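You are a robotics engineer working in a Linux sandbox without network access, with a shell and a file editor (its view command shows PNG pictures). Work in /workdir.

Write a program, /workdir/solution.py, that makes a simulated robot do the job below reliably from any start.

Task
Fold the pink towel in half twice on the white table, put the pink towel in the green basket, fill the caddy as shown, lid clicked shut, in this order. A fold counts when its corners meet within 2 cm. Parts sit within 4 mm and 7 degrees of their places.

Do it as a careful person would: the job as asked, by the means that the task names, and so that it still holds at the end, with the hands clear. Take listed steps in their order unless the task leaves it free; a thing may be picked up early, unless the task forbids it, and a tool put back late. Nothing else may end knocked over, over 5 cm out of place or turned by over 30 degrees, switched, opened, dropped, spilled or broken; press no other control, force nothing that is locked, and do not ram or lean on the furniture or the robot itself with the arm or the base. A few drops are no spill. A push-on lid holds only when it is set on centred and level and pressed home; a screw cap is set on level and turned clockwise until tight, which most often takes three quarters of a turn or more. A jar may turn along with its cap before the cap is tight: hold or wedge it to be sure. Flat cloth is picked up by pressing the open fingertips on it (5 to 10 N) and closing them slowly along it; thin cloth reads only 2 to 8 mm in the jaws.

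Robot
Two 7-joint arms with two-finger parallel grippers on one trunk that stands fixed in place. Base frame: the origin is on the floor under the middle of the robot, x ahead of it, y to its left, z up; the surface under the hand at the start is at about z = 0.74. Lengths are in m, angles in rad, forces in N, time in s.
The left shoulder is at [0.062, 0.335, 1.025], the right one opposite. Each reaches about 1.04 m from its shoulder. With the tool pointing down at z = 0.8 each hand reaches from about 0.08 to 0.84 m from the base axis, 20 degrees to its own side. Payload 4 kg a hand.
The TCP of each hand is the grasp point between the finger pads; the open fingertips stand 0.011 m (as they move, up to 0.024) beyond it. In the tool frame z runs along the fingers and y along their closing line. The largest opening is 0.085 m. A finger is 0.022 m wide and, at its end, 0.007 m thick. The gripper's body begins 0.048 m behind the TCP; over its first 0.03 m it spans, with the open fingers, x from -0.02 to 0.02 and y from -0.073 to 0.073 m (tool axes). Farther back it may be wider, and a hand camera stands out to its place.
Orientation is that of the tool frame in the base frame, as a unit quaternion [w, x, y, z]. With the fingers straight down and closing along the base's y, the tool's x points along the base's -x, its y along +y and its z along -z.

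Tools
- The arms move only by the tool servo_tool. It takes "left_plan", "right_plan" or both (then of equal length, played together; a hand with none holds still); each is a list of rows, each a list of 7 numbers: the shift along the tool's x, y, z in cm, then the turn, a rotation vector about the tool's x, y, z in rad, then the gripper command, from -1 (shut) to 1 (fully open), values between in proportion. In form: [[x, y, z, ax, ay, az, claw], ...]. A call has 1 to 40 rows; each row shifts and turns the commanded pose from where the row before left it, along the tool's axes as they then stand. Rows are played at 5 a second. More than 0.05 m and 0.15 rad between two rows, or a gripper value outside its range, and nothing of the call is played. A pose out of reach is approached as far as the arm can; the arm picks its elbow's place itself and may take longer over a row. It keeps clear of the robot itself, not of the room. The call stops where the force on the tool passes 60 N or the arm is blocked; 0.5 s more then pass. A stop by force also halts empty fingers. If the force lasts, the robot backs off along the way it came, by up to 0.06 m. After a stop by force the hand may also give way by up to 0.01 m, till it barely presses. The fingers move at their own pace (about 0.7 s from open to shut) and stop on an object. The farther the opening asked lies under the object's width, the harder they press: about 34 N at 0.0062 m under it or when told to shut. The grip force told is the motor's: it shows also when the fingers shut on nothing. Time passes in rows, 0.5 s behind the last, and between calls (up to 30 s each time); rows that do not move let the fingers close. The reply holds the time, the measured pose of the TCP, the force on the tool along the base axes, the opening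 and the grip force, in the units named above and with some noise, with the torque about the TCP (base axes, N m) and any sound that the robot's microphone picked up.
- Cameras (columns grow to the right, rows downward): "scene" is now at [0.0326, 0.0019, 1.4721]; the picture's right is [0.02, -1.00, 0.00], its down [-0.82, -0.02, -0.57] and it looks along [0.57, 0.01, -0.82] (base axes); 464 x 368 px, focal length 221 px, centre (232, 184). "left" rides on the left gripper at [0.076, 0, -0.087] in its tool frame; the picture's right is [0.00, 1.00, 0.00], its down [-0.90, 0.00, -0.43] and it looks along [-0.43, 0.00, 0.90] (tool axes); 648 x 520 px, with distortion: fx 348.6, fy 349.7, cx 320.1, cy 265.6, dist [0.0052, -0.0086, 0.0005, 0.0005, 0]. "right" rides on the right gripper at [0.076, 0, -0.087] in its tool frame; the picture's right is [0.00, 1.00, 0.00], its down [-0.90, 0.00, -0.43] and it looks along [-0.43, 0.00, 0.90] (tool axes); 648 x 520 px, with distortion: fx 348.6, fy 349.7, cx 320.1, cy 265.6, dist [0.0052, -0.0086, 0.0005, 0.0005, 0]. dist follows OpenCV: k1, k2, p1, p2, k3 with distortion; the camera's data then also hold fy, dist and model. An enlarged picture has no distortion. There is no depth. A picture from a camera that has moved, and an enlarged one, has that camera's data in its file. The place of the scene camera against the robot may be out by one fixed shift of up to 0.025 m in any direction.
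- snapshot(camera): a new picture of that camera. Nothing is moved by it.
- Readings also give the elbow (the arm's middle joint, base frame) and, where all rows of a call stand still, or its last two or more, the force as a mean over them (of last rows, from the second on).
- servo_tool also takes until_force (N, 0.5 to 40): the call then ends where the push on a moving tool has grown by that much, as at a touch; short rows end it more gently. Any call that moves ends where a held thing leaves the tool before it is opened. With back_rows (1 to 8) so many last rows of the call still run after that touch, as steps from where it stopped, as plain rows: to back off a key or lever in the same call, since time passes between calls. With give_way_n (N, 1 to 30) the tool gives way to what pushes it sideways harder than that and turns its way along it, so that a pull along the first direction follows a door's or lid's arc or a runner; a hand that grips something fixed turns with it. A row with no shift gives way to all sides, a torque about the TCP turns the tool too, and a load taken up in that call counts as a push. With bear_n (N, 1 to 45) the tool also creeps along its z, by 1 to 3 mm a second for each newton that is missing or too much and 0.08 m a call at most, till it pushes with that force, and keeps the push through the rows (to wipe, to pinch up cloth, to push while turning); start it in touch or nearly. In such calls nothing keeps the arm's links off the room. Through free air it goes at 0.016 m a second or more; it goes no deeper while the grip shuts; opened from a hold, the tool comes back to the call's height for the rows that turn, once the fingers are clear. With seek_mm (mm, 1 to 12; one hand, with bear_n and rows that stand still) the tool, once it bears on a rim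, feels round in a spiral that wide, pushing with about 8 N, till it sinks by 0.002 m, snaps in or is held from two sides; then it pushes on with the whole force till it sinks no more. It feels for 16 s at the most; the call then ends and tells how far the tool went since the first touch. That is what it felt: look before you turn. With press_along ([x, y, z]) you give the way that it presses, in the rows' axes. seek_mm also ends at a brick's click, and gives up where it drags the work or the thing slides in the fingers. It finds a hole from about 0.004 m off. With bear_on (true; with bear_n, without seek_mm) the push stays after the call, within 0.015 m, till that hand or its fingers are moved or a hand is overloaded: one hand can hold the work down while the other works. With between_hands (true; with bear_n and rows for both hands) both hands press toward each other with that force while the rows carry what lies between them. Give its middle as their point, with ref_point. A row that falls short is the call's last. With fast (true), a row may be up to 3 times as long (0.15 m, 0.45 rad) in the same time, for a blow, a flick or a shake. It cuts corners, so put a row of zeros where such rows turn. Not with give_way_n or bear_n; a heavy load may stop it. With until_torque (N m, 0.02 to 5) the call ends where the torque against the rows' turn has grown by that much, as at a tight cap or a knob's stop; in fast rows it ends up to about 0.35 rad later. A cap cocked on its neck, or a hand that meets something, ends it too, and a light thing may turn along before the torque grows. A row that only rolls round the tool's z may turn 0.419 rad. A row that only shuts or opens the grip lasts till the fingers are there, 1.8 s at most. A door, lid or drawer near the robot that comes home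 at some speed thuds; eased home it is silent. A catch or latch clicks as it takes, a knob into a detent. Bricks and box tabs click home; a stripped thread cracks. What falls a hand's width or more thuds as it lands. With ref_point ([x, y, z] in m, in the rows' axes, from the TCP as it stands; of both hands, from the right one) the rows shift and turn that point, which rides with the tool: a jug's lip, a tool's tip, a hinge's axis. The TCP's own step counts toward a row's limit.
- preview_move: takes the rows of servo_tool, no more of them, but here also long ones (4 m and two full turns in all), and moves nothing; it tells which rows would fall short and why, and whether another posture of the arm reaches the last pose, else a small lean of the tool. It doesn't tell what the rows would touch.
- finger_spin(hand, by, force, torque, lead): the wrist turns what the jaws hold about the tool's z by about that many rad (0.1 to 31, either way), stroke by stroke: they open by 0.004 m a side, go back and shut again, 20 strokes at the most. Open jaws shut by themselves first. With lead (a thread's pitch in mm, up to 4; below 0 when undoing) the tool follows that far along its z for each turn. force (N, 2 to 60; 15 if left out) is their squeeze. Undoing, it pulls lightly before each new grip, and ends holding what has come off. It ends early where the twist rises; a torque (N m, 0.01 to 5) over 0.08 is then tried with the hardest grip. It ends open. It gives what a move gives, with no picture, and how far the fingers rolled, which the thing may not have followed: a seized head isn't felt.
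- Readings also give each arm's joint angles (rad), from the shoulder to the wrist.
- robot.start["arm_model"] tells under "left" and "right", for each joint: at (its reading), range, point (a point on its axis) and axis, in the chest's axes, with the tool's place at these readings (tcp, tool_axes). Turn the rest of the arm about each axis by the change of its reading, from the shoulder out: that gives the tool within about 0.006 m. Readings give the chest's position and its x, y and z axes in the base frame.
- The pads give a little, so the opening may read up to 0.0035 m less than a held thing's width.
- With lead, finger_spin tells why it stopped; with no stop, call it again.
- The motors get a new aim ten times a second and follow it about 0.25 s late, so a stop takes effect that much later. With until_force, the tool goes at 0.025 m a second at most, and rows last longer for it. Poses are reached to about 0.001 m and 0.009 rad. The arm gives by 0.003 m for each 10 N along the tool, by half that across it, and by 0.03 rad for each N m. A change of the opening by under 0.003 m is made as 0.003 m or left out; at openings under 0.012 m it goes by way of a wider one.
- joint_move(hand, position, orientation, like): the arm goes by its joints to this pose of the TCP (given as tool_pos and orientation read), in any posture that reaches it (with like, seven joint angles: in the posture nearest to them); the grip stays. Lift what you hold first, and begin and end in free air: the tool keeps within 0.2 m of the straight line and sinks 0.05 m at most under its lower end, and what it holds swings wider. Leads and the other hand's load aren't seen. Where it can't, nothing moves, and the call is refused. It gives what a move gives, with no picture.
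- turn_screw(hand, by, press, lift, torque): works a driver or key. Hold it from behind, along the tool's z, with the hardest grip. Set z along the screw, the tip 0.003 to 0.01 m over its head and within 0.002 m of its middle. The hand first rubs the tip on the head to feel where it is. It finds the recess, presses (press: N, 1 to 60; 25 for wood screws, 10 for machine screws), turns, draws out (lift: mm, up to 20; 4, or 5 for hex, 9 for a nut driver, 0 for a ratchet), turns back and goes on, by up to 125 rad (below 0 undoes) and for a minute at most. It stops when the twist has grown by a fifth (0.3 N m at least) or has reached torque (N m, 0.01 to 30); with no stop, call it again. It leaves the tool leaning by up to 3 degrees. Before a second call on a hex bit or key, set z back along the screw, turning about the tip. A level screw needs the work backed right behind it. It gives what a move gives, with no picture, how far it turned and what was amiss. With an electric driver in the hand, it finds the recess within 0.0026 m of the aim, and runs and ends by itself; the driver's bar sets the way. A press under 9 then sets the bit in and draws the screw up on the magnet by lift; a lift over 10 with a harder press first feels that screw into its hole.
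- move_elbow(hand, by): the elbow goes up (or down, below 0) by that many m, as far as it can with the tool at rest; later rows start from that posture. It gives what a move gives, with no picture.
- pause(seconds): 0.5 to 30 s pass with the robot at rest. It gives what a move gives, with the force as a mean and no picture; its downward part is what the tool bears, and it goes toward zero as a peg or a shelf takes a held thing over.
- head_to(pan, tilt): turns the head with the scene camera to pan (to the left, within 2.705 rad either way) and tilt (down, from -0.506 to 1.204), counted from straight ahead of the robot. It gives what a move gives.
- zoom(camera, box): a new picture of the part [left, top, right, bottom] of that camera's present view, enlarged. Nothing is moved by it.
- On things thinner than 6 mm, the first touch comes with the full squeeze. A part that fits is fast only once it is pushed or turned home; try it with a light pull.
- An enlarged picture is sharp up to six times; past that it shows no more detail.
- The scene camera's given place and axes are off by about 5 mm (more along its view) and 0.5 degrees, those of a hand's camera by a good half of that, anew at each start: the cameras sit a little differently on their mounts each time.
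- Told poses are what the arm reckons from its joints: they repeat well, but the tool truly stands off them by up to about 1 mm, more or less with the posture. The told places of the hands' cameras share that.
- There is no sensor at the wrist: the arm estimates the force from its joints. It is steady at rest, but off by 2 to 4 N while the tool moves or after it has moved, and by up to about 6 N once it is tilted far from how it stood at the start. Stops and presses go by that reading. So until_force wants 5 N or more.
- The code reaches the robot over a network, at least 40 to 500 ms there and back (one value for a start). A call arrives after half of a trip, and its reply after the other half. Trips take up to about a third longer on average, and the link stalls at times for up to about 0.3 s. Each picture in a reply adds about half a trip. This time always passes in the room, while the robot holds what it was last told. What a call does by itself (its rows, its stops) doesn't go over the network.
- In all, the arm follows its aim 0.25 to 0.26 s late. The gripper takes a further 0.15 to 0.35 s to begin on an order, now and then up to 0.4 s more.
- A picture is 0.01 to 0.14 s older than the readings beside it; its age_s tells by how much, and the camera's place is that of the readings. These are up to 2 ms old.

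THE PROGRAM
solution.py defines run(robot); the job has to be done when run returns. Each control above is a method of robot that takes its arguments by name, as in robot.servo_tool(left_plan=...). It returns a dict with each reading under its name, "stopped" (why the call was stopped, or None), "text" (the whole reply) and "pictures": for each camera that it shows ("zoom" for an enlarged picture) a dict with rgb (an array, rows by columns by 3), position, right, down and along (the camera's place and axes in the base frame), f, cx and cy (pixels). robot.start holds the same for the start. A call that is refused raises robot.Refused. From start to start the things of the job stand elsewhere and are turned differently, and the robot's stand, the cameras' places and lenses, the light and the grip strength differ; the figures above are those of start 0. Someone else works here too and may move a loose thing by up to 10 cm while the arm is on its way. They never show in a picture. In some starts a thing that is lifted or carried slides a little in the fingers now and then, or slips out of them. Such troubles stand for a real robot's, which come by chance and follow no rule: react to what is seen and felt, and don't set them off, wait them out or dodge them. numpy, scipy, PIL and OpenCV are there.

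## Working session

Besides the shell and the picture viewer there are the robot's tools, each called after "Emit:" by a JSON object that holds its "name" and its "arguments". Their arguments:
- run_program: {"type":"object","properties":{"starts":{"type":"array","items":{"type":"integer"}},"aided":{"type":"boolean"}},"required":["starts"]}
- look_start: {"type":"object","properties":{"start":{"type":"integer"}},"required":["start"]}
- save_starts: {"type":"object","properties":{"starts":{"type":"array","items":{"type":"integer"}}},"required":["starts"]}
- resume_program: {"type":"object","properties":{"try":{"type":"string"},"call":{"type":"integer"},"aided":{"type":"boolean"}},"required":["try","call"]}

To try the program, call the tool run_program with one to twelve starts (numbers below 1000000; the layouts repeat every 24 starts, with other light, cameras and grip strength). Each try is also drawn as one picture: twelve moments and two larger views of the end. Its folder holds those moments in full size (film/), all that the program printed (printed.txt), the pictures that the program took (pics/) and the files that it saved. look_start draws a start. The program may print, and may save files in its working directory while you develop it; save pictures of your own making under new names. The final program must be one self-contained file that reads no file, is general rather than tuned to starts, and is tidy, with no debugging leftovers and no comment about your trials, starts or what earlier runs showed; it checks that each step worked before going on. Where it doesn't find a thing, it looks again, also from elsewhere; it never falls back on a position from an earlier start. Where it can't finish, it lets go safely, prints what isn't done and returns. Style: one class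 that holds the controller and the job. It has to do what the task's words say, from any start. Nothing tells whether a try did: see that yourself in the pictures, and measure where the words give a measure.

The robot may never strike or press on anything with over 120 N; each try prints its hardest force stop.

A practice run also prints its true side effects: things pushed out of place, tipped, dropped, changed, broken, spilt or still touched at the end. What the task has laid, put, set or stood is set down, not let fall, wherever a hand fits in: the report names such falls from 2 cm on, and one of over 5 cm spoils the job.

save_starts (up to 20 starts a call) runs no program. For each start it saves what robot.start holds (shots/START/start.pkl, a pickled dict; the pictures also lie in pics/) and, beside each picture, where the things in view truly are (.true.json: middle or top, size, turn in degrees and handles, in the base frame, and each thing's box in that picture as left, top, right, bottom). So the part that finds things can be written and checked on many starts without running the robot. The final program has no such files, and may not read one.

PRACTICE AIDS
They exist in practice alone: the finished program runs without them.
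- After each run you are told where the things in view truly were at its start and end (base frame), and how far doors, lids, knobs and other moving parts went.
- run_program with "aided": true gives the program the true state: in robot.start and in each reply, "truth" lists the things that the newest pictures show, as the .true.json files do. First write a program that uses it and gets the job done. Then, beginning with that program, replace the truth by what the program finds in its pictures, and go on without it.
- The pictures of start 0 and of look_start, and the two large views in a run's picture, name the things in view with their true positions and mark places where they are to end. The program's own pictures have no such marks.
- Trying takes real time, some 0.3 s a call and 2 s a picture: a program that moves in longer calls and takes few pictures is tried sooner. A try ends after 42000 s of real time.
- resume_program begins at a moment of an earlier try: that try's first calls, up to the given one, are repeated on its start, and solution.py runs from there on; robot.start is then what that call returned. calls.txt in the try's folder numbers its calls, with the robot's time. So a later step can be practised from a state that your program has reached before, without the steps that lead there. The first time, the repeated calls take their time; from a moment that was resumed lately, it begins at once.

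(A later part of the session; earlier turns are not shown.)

```bash
cd /workdir; cat src/a_head.py src/c_motion.py; cat src/f_parts.py src/g_whole.py
```

```text
"""Folds the pink towel twice, puts it into the green basket and fills the wash caddy."""
import itertools
import math
import re
from types import SimpleNamespace

import cv2
import numpy as np
from scipy import ndimage, optimize
from scipy.spatial.transform import Rotation

HANDS = ("left", "right")
OTHER = {"left": "right", "right": "left"}
SIDE = {"left": 1.0, "right": -1.0}
UP = np.array([0.0, 0.0, 1.0])

# The robot.
FULL_OPENING = 0.085
WRIST_TO_TCP = 0.3095
UPPER_ARM = 0.4208
FOREARM = 0.3143
WRIST_SPAN = (0.25, 0.715)
WRIST_BEND = 1.98
WRIST_ROLL = 2.85
CAMERA_PLACE = np.array([0.076, 0.0, -0.087])
TRAVEL_Z = 0.99


def unit(v):
    v = np.asarray(v, float)
    return v / max(np.linalg.norm(v), 1e-12)


def wrap(angle, period=2 * math.pi):
    return (angle + period / 2) % period - period / 2


def heading(v):
    return math.atan2(v[1], v[0])


def way(angle):
    return np.array([math.cos(angle), math.sin(angle)])


def across(v):
    return np.array([-v[1], v[0]])


def at(xy, z):
    return np.array([xy[0], xy[1], z], float)


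def turn(vector):
    return Rotation.from_rotvec(vector).as_matrix()


def turn_vector(matrix):
    return Rotation.from_matrix(matrix).as_rotvec()


def tool_axes(yaw, lean=(0.0, 0.0)):
    """A downward tool whose camera stands out towards yaw; lean swings the fingers that way (rad)."""
    return turn([lean[1], -lean[0], 0]) @ turn([0, 0, yaw]) @ np.diag([1.0, -1.0, -1.0])


def yaw_and_lean(axes):
    lean = unit(axes[:2, 2]) * math.acos(np.clip(-axes[2, 2], -1, 1))
    return heading((turn([-lean[1], lean[0], 0]) @ axes)[:, 0]), lean


def claw(opening):
    return float(np.clip(2 * opening / FULL_OPENING - 1, -1, 1))


def columns(points):
    """Points, thinned out, with those that lie under them."""
    points = np.unique(np.round(points / 0.002), axis=0) * 0.002
    points = points[np.append(np.diff(points[:, :2], axis=0).any(1), True)]
    return np.vstack([points - drop * UP for drop in np.arange(0, points[:, 2].max() - TABLE_Z, 0.015)])


def room(place, axes, opening, points):
    """How far the gripper in a pose, with its camera and wrist, is from points."""
    x, y, z = ((points - place) @ axes).T
    inner, tip = opening / 2, fingertip(opening)
    tiers = [(-0.0115, 0.0115, inner + 0.0145, tip), (-0.014, 0.014, inner + 0.03, tip - 0.04),
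             (-0.02, 0.02, inner + 0.04, -0.048), (-0.04, 0.1, 0.04, -0.07), (-0.07, 0.09, 0.05, -0.12)]
    return min(np.maximum.reduce([back - x, x - front, np.abs(y) - side, z - end]).min()
               for back, front, side, end in tiers)


class Job:
    """The controller of both arms and the job that they do. A step that didn't work raises RuntimeError."""

    def __init__(self, robot):
        self.robot = robot
        self.state = dict(robot.start)
        self.opening = {hand: FULL_OPENING for hand in HANDS}
        self.shoulder = {hand: np.array([0.06, 0.33 * SIDE[hand], self.state["chest position"][2]]) for hand in HANDS}
        self.mount = {hand: np.zeros(6) for hand in HANDS}
        self.scene = self.view = prepared(robot.start["pictures"]["scene"])
        self.scene_shift, self.scene_errors = np.zeros(2), []
        self.basket = self.tray = self.caddy = self.lane = self.caddy_spot = self.stack = None
        self.loose, self.filled, self.heard = {}, [], ""
        self.facing = {hand: 0.0 for hand in HANDS}
        self.bite = {hand: 0.0 for hand in HANDS}

    # ------------------------------------------------------------------ motion

    def call(self, name, **arguments):
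        reply = getattr(self.robot, name)(**arguments)
        self.state.update(reply)
        self.heard += str(reply.get("heard", ""))
        return reply

    def pose(self, hand):
        w, x, y, z = self.state[hand + "_orientation"]
        return np.array(self.state[hand + "_tool_pos"]), Rotation.from_quat([x, y, z, w]).as_matrix()

    def gap(self, hand):
        return self.state[hand + "_opening"]

    def tips(self, hand):
        return placed(self.pose(hand), [0, 0, fingertip(self.gap(hand))])

    def posture(self, hand, place, axes):
        """The joint angles that come nearest to a pose with the elbow up, and how far it is out of reach."""
        wrist = place - WRIST_TO_TCP * axes[:, 2] - self.shoulder[hand]
        span, outward = np.linalg.norm(wrist), unit(wrist[:2])
        bend = math.acos(np.clip((span ** 2 - UPPER_ARM ** 2 - FOREARM ** 2) / (2 * UPPER_ARM * FOREARM), -1, 1))
        lift = math.acos(wrist[2] / span) - math.atan2(FOREARM * math.sin(bend), UPPER_ARM + FOREARM * math.cos(bend))
        forearm = at(outward * math.sin(lift + bend), math.cos(lift + bend))
        yaw, lean = yaw_and_lean(axes)
        angles = [-SIDE[hand] * heading(wrist), lift, 0.0, bend, 0.0, math.pi - lift - bend - lean @ outward,
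                  -SIDE[hand] * wrap(yaw - heading(wrist))]
        return angles, max(span - WRIST_SPAN[1], WRIST_SPAN[0] - span,
                           0.2 * (math.acos(forearm @ axes[:, 2]) - WRIST_BEND))

    def roll(self, hand, place, axes):
        """How far the last joint is from the middle of its range in a pose."""
        return -SIDE[hand] * self.posture(hand, place, axes)[0][6]

    def reaching(self, hand, tips, yaw, lean=(0.0, 0.0), opening=0.0, along=None):
        """A waypoint with the fingertips at a place, leant no more than the arm needs to get there."""
        along = unit((tips - self.shoulder[hand])[:2]) if along is None else along
        options = []
        for extra in sorted(np.arange(-0.8, 0.81, 0.025), key=abs):
            axes = tool_axes(yaw, lean + extra * along)
            place = tips - fingertip(opening) * axes[:, 2]
            options.append((self.posture(hand, place, axes)[1], (place, axes, opening)))
            if options[-1][0] <= 0:
                break
        return min(options, key=lambda option: option[0])[1]

    def leg(self, hand, start, goal, roll):
        """Poses between two poses, as a function of 0..1, turning the way that the wrist allows."""
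        (yaw0, lean0), (yaw1, lean1) = yaw_and_lean(start[1]), yaw_and_lean(goal[1])
        swing = wrap(yaw1 - yaw0)
        end_roll = roll + swing + wrap(self.roll(hand, *goal) - self.roll(hand, *start) - swing)
        if abs(end_roll) > math.pi and abs(swing) > 0.5:
            swing -= math.copysign(2 * math.pi, end_roll)
            end_roll = wrap(end_roll)

        def between(s):
            return (start[0] + s * (goal[0] - start[0]), tool_axes(yaw0 + s * swing, lean0 + s * (lean1 - lean0)))

        return between, math.hypot(swing, np.linalg.norm(lean1 - lean0)), end_roll

    def rows(self, paths, step):
        """Each hand's servo rows through its waypoints, the waypoint that each row is bound for, and the last places."""
        plans, bound = {hand: [] for hand in paths}, []
        now = {hand: (*self.pose(hand), self.opening[hand]) for hand in paths}
        roll = {hand: -SIDE[hand] * self.state[hand + "_joint angles"][6] for hand in paths}
        for number, waypoints in enumerate(zip(*paths.values())):
            legs, count = {}, 1
            for hand, waypoint in zip(paths, waypoints):
                goal = [old if new is None else new for old, new in zip(now[hand], waypoint)]
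                between, angle, roll[hand] = self.leg(hand, now[hand][:2], goal[:2], roll[hand])
                count = max(count, math.ceil(np.linalg.norm(goal[0] - now[hand][0]) / step), math.ceil(angle / 0.14))
                legs[hand] = between, now[hand][2], goal[2]
                now[hand] = goal
            bound += [number] * count
            for hand, (between, first, last) in legs.items():
                for i in range(count):
                    (place, axes), (next_place, next_axes) = between(i / count), between((i + 1) / count)
                    plans[hand].append([*(100 * axes.T @ (next_place - place)), *turn_vector(axes.T @ next_axes),
                                        claw(first + (last - first) * (i + 1) / count)])
        return plans, bound, {hand: goal[0] for hand, goal in now.items()}

    def follow(self, paths, step=0.04, rest=0, resumes=6, **options):
        """Leads the hands through their waypoints (place, axes, opening; None keeps a value); tells of a stop.

        A stop for a thing that left the tool doesn't count while the fingers still have something between them.
        """
        plans, bound, ends = self.rows(paths, step)
        for plan in plans.values():
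            plan += [[0.0] * 6 + plan[-1][6:]] * rest
        for first in range(0, len(bound) + rest, 40):
            part = {hand: np.array(plan[first:first + 40]).tolist() for hand, plan in plans.items()}
            reply = self.call("servo_tool", **{hand + "_plan": plan for hand, plan in part.items()}, **options)
            row = re.search(r"row (\d+)", reply["stopped"] or "")
            row = max(int(row[1]) - 1, 0) if row else -1
            for hand, plan in part.items():
                self.opening[hand] = (plan[min(row, len(plan) - 1)][6] + 1) / 2 * FULL_OPENING
            if reply["stopped"] or "out of reach" in reply["text"]:
                break
        if resumes and "left the tool" in (reply["stopped"] or "") and min(map(self.gap, paths)) > HELD_GAP:
            number = bound[min(first + max(row, 0), len(bound) - 1)]
            return self.follow({hand: path[number:] for hand, path in paths.items()}, step, rest, resumes - 1, **options)
        short = any(np.linalg.norm(self.pose(hand)[0] - ends[hand]) > 0.025 for hand in paths)
        if "left" in paths:
            self.tuck_elbow("left")
        return reply["stopped"] or ("a hand fell short" if short else None)

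    def tuck_elbow(self, hand):
        """Brings an elbow that has wandered outward back up."""
        wrist = placed(self.pose(hand), [0, 0, -WRIST_TO_TCP]) - self.shoulder[hand]
        elbow = np.array(self.state[hand + "_elbow"]) - self.shoulder[hand]
        if SIDE[hand] * elbow[:2] @ across(unit(wrist[:2])) > 0.04 and SIDE[hand] * elbow[1] > 0.01:
            self.call("move_elbow", hand=hand, by=0.05)

    def move(self, hand, place=None, axes=None, opening=None, **options):
        return self.follow({hand: [(place, axes, opening)]}, **options)

    def shift(self, hand, by, **options):
        return self.move(hand, self.pose(hand)[0] + by, **options)

    def rise(self, *hands):
        """Takes the hands straight up to the height at which they travel."""
        if any(self.tips(hand)[2] < TRAVEL_Z - 0.02 for hand in hands):
            self.follow({hand: [self.reaching(hand, at(self.tips(hand), max(self.tips(hand)[2], TRAVEL_Z)),
                                              *yaw_and_lean(self.pose(hand)[1]), self.opening[hand])]
                         for hand in hands}, step=0.048)

    def swing(self, hand, place, axes, opening=None):
        """Takes an empty hand up and by its joints over a pose, which also puts its elbow up."""
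        self.rise(hand)
        tips = place + fingertip(self.opening[hand]) * axes[:, 2]
        place, axes, _ = self.reaching(hand, at(tips, max(tips[2], TRAVEL_Z)), *yaw_and_lean(axes), self.opening[hand])
        x, y, z, w = Rotation.from_matrix(axes).as_quat()
        try:
            self.call("joint_move", hand=hand, position=place.tolist(), orientation=[float(v) for v in (w, x, y, z)],
                      like=[float(v) for v in self.posture(hand, place, axes)[0]])
        except self.robot.Refused:
            self.move(hand, place, axes)
        if opening is not None and abs(opening - self.opening[hand]) > 0.001:
            self.move(hand, opening=opening)

    def park(self, *hands):
        """Takes empty hands out of the scene camera's view of the table's middle."""
        self.rise(*hands)
        for hand in hands:
            aside = -0.33 if hand == "right" else 0.3 if self.basket is None else np.clip(self.basket[0][1], 0.25, 0.5)
            if np.linalg.norm(self.pose(hand)[0] - [0.38, aside, 1.08]) > 0.02:
                self.swing(hand, np.array([0.38, aside, 1.08]), tool_axes(0))

    # ------------------------------------------------------------------ taking and moving things

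    def ground(self, key, xy):
        """The height at which a thing's foot stands at a place."""
        if key in PARTS and self.caddy is not None and math.dist(seated(PARTS[key], self.caddy)[0][:2], xy[:2]) < 0.02:
            return TABLE_Z + PARTS[key].seat
        on_tray = key in PARTS and np.all(np.abs(placed(inverse(self.tray), at(xy, 0))[:2]) < TRAY / 2)
        return TRAY_Z if on_tray else TABLE_Z

    def surroundings(self, key):
        """Points on every thing but one, by thing."""
        poses = {**self.loose, **{other: seated(PARTS[other], self.caddy) for other in self.filled}}
        return {other: placed(pose, skin(THINGS[other])) for other, pose in poses.items() if other != key}

    def seen(self, key, pictures, half):
        """A thing's pose near where it was last seen, or None if the pictures don't bear one out."""
        near = self.loose[key][0]
        if key == "caddy":
            pose, share, count = find_caddy(pictures[-1:], near, half)
            return pose if share > 0.45 and count > 70 else None
        part = PARTS[key]
        pose, belief = find_part(part, pictures, near, half, self.ground(key, near))
        if belief < 0.25:
            return None
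        yaw, sway = heading(pose[1][:, 0]), 0.015 * (key == "comb")
        if part.nestle:
            yaw = heading((self.tray if self.ground(key, pose[0]) == TRAY_Z else self.loose[key])[1][:, 0])
        return part_fit(part, pictures, standing(pose[0], self.ground(key, pose[0]), yaw),
                        (0.003, 0.003, 0, sway, sway, 0.1 * (part.turns == 2)), reaches=(6, 4, 3, 3))[0]

    def best_grip(self, key):
        """How the fingers have most room round a thing: their turn against it, their waypoint, the nearest neighbour."""
        thing, pose = THINGS[key], self.loose[key]
        others = {other: columns(points) for other, points in self.surroundings(key).items()
                  if np.linalg.norm((points - pose[0])[:, :2], axis=1).min() < 0.14}
        options = []
        for angle, offset, slack, pitch in itertools.product(
                thing.facing + np.linspace(0, 2 * math.pi, thing.turns or 16, endpoint=False),
                (0, 0.012, -0.012) if thing.turns == 2 else (0,), (0.024, 0.012),
                (0, 0.2, -0.2, 0.4, -0.4) if thing.turns == 2 else (0,)):
            yaw, tips = heading(pose[1][:, 0]) + angle, placed(pose, [offset, 0, thing.grip])
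            lifted = self.reaching("right", tips + 0.06 * UP, yaw, pitch * way(yaw), thing.width, way(yaw))[:2]
            tilt, roll = np.linalg.norm(lifted[1][:2, 2]), abs(self.roll("right", *lifted))
            grip = (tips + 0.011 * tilt * UP - fingertip(thing.width) * lifted[1][:, 2], lifted[1],
                    min(thing.width + slack, FULL_OPENING))
            space, neighbour = min([(0.01, "")] + [(room(*grip, points), other) for other, points in others.items()])
< truncated lines 304-345 >
...e=8)
        if self.pose("right")[0][2] - place[2] < 0.007 and self.still_there(key, self.loose[key], pictures[-1]):
            return plan.angle
        self.shift("right", over, step=0.02)
        return None

    def still_there(self, key, pose, before):
        """Whether a new picture shows a thing in its pose about as plainly as an earlier one did."""
        picture = self.picture("right")
        if key == "caddy":
            found, share, _ = caddy_fit([picture], pose)
            return share > 0.3 and math.dist(found[0], pose[0]) < 0.008
        others = [placed(seated(PARTS[other], self.caddy), piece) for other in self.filled if other == "comb"
                  for piece in PARTS[other].pieces]
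        poses = [(pose[0] + aside * self.pose("right")[1][:, 1], pose[1]) for aside in (-0.002, 0.0, 0.002)]
        now, then = (max(likeness(PARTS[key], [view], near) for near in poses)
                     for view in (hidden(picture, others), hidden(before, others)))
        return now > min(0.2, 0.5 * then - 0.1)

    def pick(self, key):
        """Takes a thing in the right hand and lifts it; gives its pose in the tool frame."""
        thing = THINGS[key]
        for aside in (0.0, 0.0, 0.004, -0.004, 0.0, 0.0):
            angle = self.close_in(key, aside)
            if angle is None:
                continue
            self.move("right", opening=0.0, rest=1)
            gripped_at = self.pose("right")
            place, axes = composed(inverse(gripped_at), self.loose[key])
            if abs(self.gap("right") - thing.width) < 0.006:
                self.shift("right", 0.06 * UP, step=0.015)
            if self.gap("right") > 0.4 * thing.width and self.pose("right")[0][2] - self.loose[key][0][2] > thing.grip + 0.04:
                pitch = math.atan2(-axes[0, 2], -axes[2, 2])
                square = turn([0, pitch, 0]) @ tool_axes(0) @ turn([0, 0, -(thing.facing if key in PARTS else angle)])
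                held = (place + thing.grip * axes[:, 2]) * [1, 0, 1] - thing.grip * square[:, 2], square
                self.loose[key] = composed(gripped_at, held)
                return held
            self.release(key)
        raise RuntimeError(f"the {thing.name} could not be gripped")

    def within_reach(self, place, axes, opening=None):
        """A waypoint of the right hand, leant a little if the arm doesn't reach it as it is."""
        opening = self.opening["right"] if opening is None else opening
        return self.reaching("right", place + fingertip(opening) * axes[:, 2], *yaw_and_lean(axes), opening)

    def bring(self, key, held, pose, **options):
        """Takes the held thing to a pose, or till it touches, and checks that it is still in the hand."""
        self.follow({"right": [self.within_reach(*composed(pose, inverse(held)))]}, **options)
        if self.gap("right") < 0.4 * THINGS[key].width:
            self.loose[key] = standing(composed(self.pose("right"), held)[0], TABLE_Z, heading(pose[1][:, 0]))
            raise RuntimeError(f"the {THINGS[key].name} slipped")

    def convey(self, key, held, goal):
        """Carries the held thing over all that stands on the way, to above a goal."""
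        start = composed(self.pose("right"), held)
        points = np.vstack([start[0], goal[0], *self.surroundings(key).values()])
        line = np.linspace(start[0], goal[0], 20)
        near = np.linalg.norm(points[:, None, :2] - line[:, :2], axis=2).min(1) < 0.1 + 0.08 * (key == "caddy")
        height = points[near, 2].max() + 0.025
        inward = 0.08 * (key == "caddy") * unit((self.shoulder["right"] - start[0]) * [1, 0, 0])
        self.bring(key, held, (at(start[0] + inward, height), start[1]), step=0.03)
        self.bring(key, held, (at(goal[0], height), goal[1]))

    def release(self, key):
        self.move("right", opening=min(THINGS[key].width + 0.016, FULL_OPENING), rest=1)
        self.shift("right", 0.07 * UP, step=0.02)

    def set_down(self, key, held, goal):
        self.convey(key, held, goal)
        self.bring(key, held, (goal[0] + 0.05 * UP, goal[1]))
        self.bring(key, held, (goal[0] - 0.005 * UP, goal[1]), step=0.004, until_force=7 + 3 * (key == "caddy"))
        self.release(key)
        self.loose[key] = goal

    def with_retries(self, key, step):
        """Picks a thing up and does a step with it; where that fails, the thing goes back and is picked up anew."""
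        for _ in range(5):
            held = self.pick(key)
            origin = self.loose[key]
            try:
                return step(held)
            except RuntimeError as setback:
                print("Trying again:", setback)
                if self.holds("right"):
                    self.set_down(key, held, origin)
                self.hands_free()
        raise RuntimeError(f"the {THINGS[key].name} is not in its place")

    def set_aside(self, key):
        """Stands a part on the free table behind the caddy's place."""
        spots = [self.caddy_spot + [0.15, aside] for aside in (0.08, -0.02)]
        others = np.vstack(list(self.surroundings(key).values()) or [[0, 0, 0]])[:, :2]
        spot = max(spots, key=lambda xy: min(np.linalg.norm(others - xy, axis=1).min(), 0.09))
        self.with_retries(key, lambda held: self.set_down(key, held, standing(spot, TABLE_Z, -math.pi / 2)))

    def clear_lane(self):
        """Makes room for the towel: parts that stand in the lane go aside, and the basket back by a little."""
        for key in ("mug", "tube"):
            if key in self.loose and self.loose[key][0][1] > self.lane.middle[1] + self.nearer()[1] - 0.27:
                self.set_aside(key)
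        self.park("right")
        lack = TOWEL[1] + sum(LANE_MARGINS) + 0.035 - (self.lane.left - self.lane.right)
        return self.slide_basket(min(lack, 0.095)) if lack > 0.005 else 0.0

    def slide_basket(self, by):
        """Pushes the basket to the left or the right, with both fingers against its inner wall; gives how far it went."""
        middle, size, yaw = self.basket
        side = across(way(yaw)) * np.sign(by)
        wall = middle + side * (size[1] / 2 - 0.018)
        start, end = (self.reaching("left", at(place, RIM_Z - 0.012), yaw - math.pi / 2, 0.35 * side * (by > 0),
                                    FULL_OPENING)
                      for place in (wall - 0.012 * side, wall + [0, by]))
        self.swing("left", *start)
        self.move("left", start[0] + 0.04 * UP, start[1])
        if self.move("left", *start, step=0.005, until_force=8) is None:
            self.move("left", *end, step=0.005, until_force=15)
        self.shift("left", at(-0.006 * side, 0.06), step=0.02)
        self.find_basket(middle + [0, by])
        self.mark_lane()
        return self.basket[0][1] - middle[1]

    def move_caddy(self):
        """Takes the caddy from behind the towel to the free end of the table, where it is filled."""
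        self.loose["caddy"] = standing(self.in_lane(0.22, -0.03), TABLE_Z, 0.0)
        goal = standing(self.caddy_spot, TABLE_Z, -math.pi / 2)
        self.with_retries("caddy", lambda held: self.set_down("caddy", held, goal))
        self.park("right")

    # ------------------------------------------------------------------ filling the caddy

    def measure_caddy(self):
        """Finds the caddy exactly, and how the right camera sits on its mount, from three sides."""
        self.locate("caddy")
        pose = self.loose["caddy"]
        pictures = [self.look("right", pose[0] + CADDY[2] * UP, 0.25, yaw, 0.3) for yaw in (math.pi / 2, 0, -math.pi / 2)]
        pose, mount, share, _ = fitted(pictures, caddy_matches, (at(pose[0], TABLE_Z), pose[1]),
                                       (0.005, 0.005, 0, 0, 0, 0.05), mount_doubt=(0.003,) * 3 + (0.005,) * 3)
        if share < 0.5:
            raise RuntimeError("the caddy's edges are not clear")
        self.caddy = self.loose["caddy"] = pose
        self.mount["right"] += mount

    def watch_caddy(self, picture):
        """Notes where the caddy is now; it looks all over the picture if the caddy has moved."""
        pose, share, count = caddy_fit([picture], self.caddy, self.filled)
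        if share < 0.5:
            pose, share, count = max((pose, share, count), find_caddy([picture], self.caddy[0], 0.12, self.filled),
                                     key=lambda candidate: candidate[1] * candidate[2])
        if share < 0.35 or count < 20:
            return False
        self.caddy = self.loose["caddy"] = (at(pose[0], TABLE_Z), pose[1])
        return True

    def in_hand(self, key, held):
        """The held part's pose in the tool frame as a new picture shows it, which also shows the caddy."""
        part, picture, tool = PARTS[key], self.picture("right"), self.pose("right")
        before = [placed(seated(PARTS[other], self.caddy), piece) for other in self.filled for piece in PARTS[other].pieces
                  if (PARTS[other].place - part.place) @ way(part.facing) > 0.02]
        slid, shifted = (part_fit(part, [hidden(picture, before)], composed(tool, held),
                                  (play, 0.0005, 0.004, 0.003, 0.006 * (part.grip > 0.05), 0.01),
                                  pivot=tool, reaches=(14, 8, 5, 3, 3)) for play in (0.0, 0.005))
        pose, _, share, _ = shifted if shifted[2] > slid[2] + 0.15 else slid
        self.watch_caddy(hidden(picture, [placed(pose, piece) for piece in part.pieces], 6))
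        return composed(inverse(tool), pose) if share > 0.3 else held, picture

    def over_place(self, key, height, ahead=0.0, aside=0.0):
        """The pose of a part over its place in the caddy; ahead counts towards the camera."""
        part = PARTS[key]
        return composed(self.caddy, (at(part.place + ahead * way(part.facing) + [0, aside], height),
                                     turn([-0.012 * part.nestle, 0, 0])))

    def insert(self, key, held):
        """Sets the held part into its place; where it meets the rim, it is lifted and tried a little further on."""
        part = PARTS[key]
        self.convey(key, held, self.over_place(key, 0.07))
        for height in (0.05, 0.016):
            held = self.in_hand(key, held)[0]
            self.bring(key, held, self.over_place(key, max(composed(self.pose("right"), held)[0][2] - TABLE_Z - 0.02, 0)))
            self.bring(key, held, self.over_place(key, part.rim + height), step=0.005 + 0.02 * (height > 0.02))
        for ahead in (0.0, 0.0, 0.002, -0.002, 0.004, -0.004, 0.006, -0.006):
            held = self.in_hand(key, held)[0]
            self.bring(key, held, self.over_place(key, part.rim + 0.01, ahead), step=0.004)
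            if part.nestle:
                self.bring(key, held, self.over_place(key, part.seat + 0.012, ahead), step=0.002, until_force=7)
            if not part.nestle or composed(self.pose("right"), held)[0][2] < TABLE_Z + part.seat + 0.016:
                if part.nestle:
                    self.bring(key, held, self.over_place(key, part.seat + 0.011, ahead, 0.0022 * part.nestle))
                self.bring(key, held, self.over_place(key, part.seat - 0.008, ahead, 0.0022 * part.nestle),
                           step=0.002, until_force=7)
                held, picture = self.in_hand(key, held)
                if composed(self.pose("right"), held)[0][2] < TABLE_Z + (part.rim + part.seat) / 2:
                    self.release(key)
                    return picture
            self.bring(key, held, self.over_place(key, part.rim + 0.016, ahead), step=0.005)
        raise RuntimeError(f"the {part.name} does not go in")

    def press_lid(self):
        """Presses the lid home with the fingertips, till it clicks."""
        self.move("right", opening=0.02)
        place, axes, _ = self.reaching("right", self.over_place("lid", PARTS["lid"].seat + 0.029)[0],
                                       heading(self.caddy[1][:, 0]), opening=0.02)
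        self.move("right", place, axes, step=0.02)
        self.move("right", place - 0.025 * UP, step=0.001, until_force=40)
        if "snap" not in self.heard:
            self.move("right", place - 0.022 * UP, step=0.001)
        self.move("right", place + 0.06 * UP, step=0.02)
        self.move("right", place + 0.06 * UP)
        if "snap" not in self.heard:
            raise RuntimeError("the lid did not click")

    def check_seat(self, key, before):
        """Checks that a part that was let go has stayed in its place, and measures those that have play there."""
        part = PARTS[key]
        goal = self.loose[key] = seated(part, self.caddy)
        if not self.still_there(key, goal, before):
            raise RuntimeError(f"the {part.name} does not sit in its place")
        if part.cover == 1:
            pose, _, share, _ = part_fit(part, [self.picture("right")], goal, (0.004, 0.004, 0, 0, 0, 0.1 * part.turns))
            if share > 0.5 and (math.dist(pose[0], goal[0]) > 0.0037 or pose[1][:, 0] @ goal[1][:, 0] < math.cos(0.11)):
                self.loose[key] = pose
                raise RuntimeError(f"the {part.name} sits askew")

    def fill(self, key):
        def step(held):
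            self.heard = ""
            self.check_seat(key, self.insert(key, held))
            if key == "lid":
                self.press_lid()

        if key not in self.loose and self.find_parts([key], self.tray[0][:2], 0.3):
            raise RuntimeError(f"the {PARTS[key].name} is not to be found")
        self.with_retries(key, step)
        del self.loose[key]
        self.filled.append(key)

    # ------------------------------------------------------------------ the whole job

    def hands_free(self):
        """Lowers whatever a hand still holds till it rests, lets go and takes the hands up."""
        for hand in HANDS:
            if self.holds(hand):
                self.shift(hand, (CLOTH_Z + 0.02 - self.tips(hand)[2]) * UP, step=0.005, until_force=8)
            if self.opening[hand] == 0:
                self.move(hand, opening=min(self.gap(hand) + 0.03, FULL_OPENING), rest=1)
        self.rise(*HANDS)

    def do_towel(self, todo):
        slid = self.clear_lane()
        try:
            self.fold_and_stow()
            del todo[:2]
        finally:
            self.hands_free()
            if slid > 0.03:
                self.slide_basket(-slid)

    def work(self):
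        todo = ["fold the towel", "put the towel in the basket"] + [f"set in the {part.name}" for part in PARTS.values()]
        try:
            self.survey()
            self.do_towel(todo)
            self.park("left")
            self.measure_caddy()
            self.find_parts(PARTS, self.tray[0][:2], (0.2, 0.26))
            for key in PARTS:
                self.fill(key)
                del todo[0]
        except (RuntimeError, self.robot.Refused) as failure:
            print(f"Stopped, because {failure}. Not done: {', '.join(todo)}.")
        self.hands_free()
```

```bash
cd /workdir; grep -n "def best_grip" -A62 src/f_parts.py | sed -n 14,62p; cat src/d_look.py
```

```text
44-            grip = (tips + 0.011 * tilt * UP - fingertip(thing.width) * lifted[1][:, 2], lifted[1],
45-                    min(thing.width + slack, FULL_OPENING))
46-            space, neighbour = min([(0.01, "")] + [(room(*grip, points), other) for other, points in others.items()])
47-            cost = (0.3 * abs(offset) - 0.2 * slack - space + 0.025 * tilt + 0.0003 * roll
48-                    + max(self.posture("right", *lifted)[1], 0) + 0.2 * max(roll - WRIST_ROLL, 0))
49-            options.append(SimpleNamespace(cost=cost, angle=angle, grip=grip, space=space, neighbour=neighbour))
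50-        return min(options, key=lambda option: option.cost)
51-
52-    def locate(self, key):
53-        """Looks at a thing from the side on which the fingers will close, and from further sides if need be."""
54-        pose = self.loose[key]
55-        outward = heading(pose[0] - self.shoulder["right"])
56-        yaw = outward + wrap(heading(self.best_grip(key).grip[1][:, 1]) - outward, math.pi)
57-        for distance, angle, half in ((0.3, yaw, 0.13), (0.4, outward, 0.22), (0.4, outward + 1.2, 0.3)):
58-            picture = self.look("right", pose[0] + 0.5 * THINGS[key].grip * UP, distance, angle,
59-                                -0.2 * (key == "tube"))
60-            found = self.seen(key, [picture], half)
61-            if found is not None:
62-                self.loose[key] = found
63-                return [picture]
64-        raise RuntimeError(f"the {THINGS[key].name} does not stand where it can be seen")
65-
66-    def close_in(self, key, aside):
67-        """Brings the open fingers down round a thing; gives its turn against them, or None if it isn't between them."""
68-        pictures = self.locate(key)
69-        plan = self.best_grip(key)
70-        if plan.space < 0.002 and plan.neighbour in ("mug", "tube") and plan.neighbour in self.loose:
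71-            self.set_aside(plan.neighbour)
72-            return None
73-        place, axes, opening = plan.grip
74-        over = max(skin(THINGS[key])[:, 2].max() - THINGS[key].grip + 0.035, 0.07) * UP
75-        self.swing("right", place + over, axes, opening)
76-        self.follow({"right": [self.within_reach(place + over, axes)]}, step=0.03)
77-        pictures.append(self.picture("right"))
78-        found = self.seen(key, pictures, 0.015)
79-        if found is None or math.dist(found[0][:2], self.loose[key][0][:2]) > 0.015:
80-            return None
81-        if THINGS[key].turns == 0:
82-            found = (found[0], self.loose[key][1])
83-        self.loose[key] = found
84-        plan = self.best_grip(key)
85-        place, axes, opening = plan.grip
86-        place = place + aside * axes[:, 1]
87-        self.follow({"right": [self.within_reach(place + over, axes, opening), (place + over - 0.025 * UP, axes, None)]})
88-        self.move("right", place, step=0.005, until_force=8)
89-        if self.pose("right")[0][2] - place[2] < 0.007 and self.still_there(key, self.loose[key], pictures[-1]):
90-            return plan.angle
91-        self.shift("right", over, step=0.02)
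92-        return None
    # ------------------------------------------------------------------ looking

    def picture(self, hand):
        """A new picture of a hand's camera, in which the fingers count as hiding."""
        picture = prepared(remounted(self.call("snapshot", camera=hand)["pictures"][hand], self.mount[hand]))
        return hidden(picture, [placed(self.pose(hand), body) for body in fingers(self.gap(hand))], 5)

    def look(self, hand, target, distance, yaw, pitch=0.25):
        """A picture of a place from above, which shows it just over the fingers."""
        axes = tool_axes(yaw, pitch * way(yaw))
        tips = target - axes @ (CAMERA_PLACE + distance * np.array([-0.3, 0, 0.954]) - [0, 0, fingertip(FULL_OPENING)])
        place, axes, opening = self.reaching(hand, tips, yaw, pitch * way(yaw), FULL_OPENING)
        self.swing(hand, place, axes, opening)
        if np.linalg.norm(place - self.pose(hand)[0]) > 0.01:
            self.move(hand, place, axes)
        return self.picture(hand)

    def turn_head(self, target):
        sight = at(target, TABLE_Z) - self.scene["position"]
        self.call("head_to", pan=heading(sight), tilt=min(math.atan2(-sight[2], np.linalg.norm(sight[:2])), 1.2))
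        self.scene = prepared(self.call("snapshot", camera="scene")["pictures"]["scene"])

    def overview(self, middle, half):
        """An enlarged picture of the scene camera round a place on the table."""
        target = at(middle - self.scene_shift, TABLE_Z)
        size = np.array(self.scene["open"].shape[::-1])
        reach = size * min(self.scene["f"] * half / np.linalg.norm(target - self.scene["position"]) / size[1], 0.5)
        centre = np.clip(project(self.scene, [target])[0], reach, size - reach)
        zoom = self.call("zoom", camera="scene", box=[*map(float, centre - reach), *map(float, centre + reach)])
        picture = prepared(zoom["pictures"]["zoom"])
        return {**picture, "position": picture["position"] + at(self.scene_shift, 0)}

    def sight(self, colour, middle, half, least):
        """About where the largest patch of a colour lies; the head turns further till it sees one, then a hand looks."""
        for aside in (0.0, 0.3, -0.3, None):
            if aside is None:
                picture = self.look("left" if middle[1] > 0.1 else "right", at(middle, TABLE_Z), 0.5, 0.0)
            else:
                self.turn_head(middle + [0, aside])
                picture = self.overview(middle, max(half))
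            found = patches(picture, colour, middle, half, TABLE_Z + 0.02, 0.003)
            if found and area(found[0][0]) > least:
                return bounding_box(found[0][0])[0]
        raise RuntimeError(f"nothing {colour} is to be seen on the table")

    def find_basket(self, near):
        """Notes the middle, size and yaw of the basket's rim."""
        for yaw in (0.0, -0.7, 0.7, 0.0):
            found = patches(self.look("left", at(near, RIM_Z), 0.4, yaw), "green", near, 0.3, RIM_Z, 0.002)
            if found:
                near, size, _ = self.basket = bounding_box(found[0][0])
                if size.min() > 0.19 and found[0][1].mean() > 0.8:
                    return
        raise RuntimeError("the green basket is not to be found")

    def find_parts(self, keys, near, half):
        """Notes where parts stand near a place, looking from more sides while one is missing."""
        pictures, missing = [], list(keys)
        for yaws in ((0.0, 1.2), (-1.2,), (0.6,)):
            pictures += [self.look("right", at(near, TRAY_Z + 0.03), 0.4, yaw) for yaw in yaws]
            for key in list(missing):
                pose, belief = find_part(PARTS[key], pictures, near, half)
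                if belief > 0.25:
                    self.loose[key] = (pose[0], self.tray[1]) if self.tray and PARTS[key].nestle else pose
                    missing.remove(key)
            if not missing:
                break
        return missing

    def survey(self):
        """Finds the basket, the tray and the parts, and the lane between them in which the towel is folded."""
        self.park(*HANDS)
        near = self.sight("green", np.array([0.5, 0.25]), (0.3, 0.6), 0.01)
        dish = self.sight("blue", near - [0.04, 0.6], (0.15, 0.4), 0.0012)
        self.find_basket(near)
        if "dish" in self.find_parts(PARTS, dish + [0.095, -0.02], (0.17, 0.24)):
            raise RuntimeError("the soap dish is not to be found")
        yaw = wrap(heading(self.loose["dish"][1][:, 0]) + math.pi / 2, math.pi) - math.pi / 2
        self.tray = standing(placed(standing(self.loose["dish"][0], 0, yaw), at(-DISH_ON_TRAY, 0)), TABLE_Z, yaw)
        self.mark_lane()
        self.caddy_spot = np.array([max(self.lane.front + 0.07, 0.41), self.tray[0][1] - 0.34])
        self.turn_head(self.lane.middle)

    def mark_lane(self):
        middle, size, yaw = self.basket
        rim = placed(standing(middle, 0, yaw), block((-size[0] / 2, size[0] / 2), [-size[1] / 2], [0]))
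        edge = placed(self.tray, block([-TRAY[0] / 2], (-TRAY[1] / 2, TRAY[1] / 6), [0]))
        left, right = rim[:, 1].min(), edge[:, 1].max()
        front = max(middle[0] - size[0] / 2, 0.29)
        self.lane = SimpleNamespace(left=left, right=right, front=front,
                                    middle=np.array([front + 0.15, max(left - 0.2, (left + right) / 2 - 0.012)]))
```

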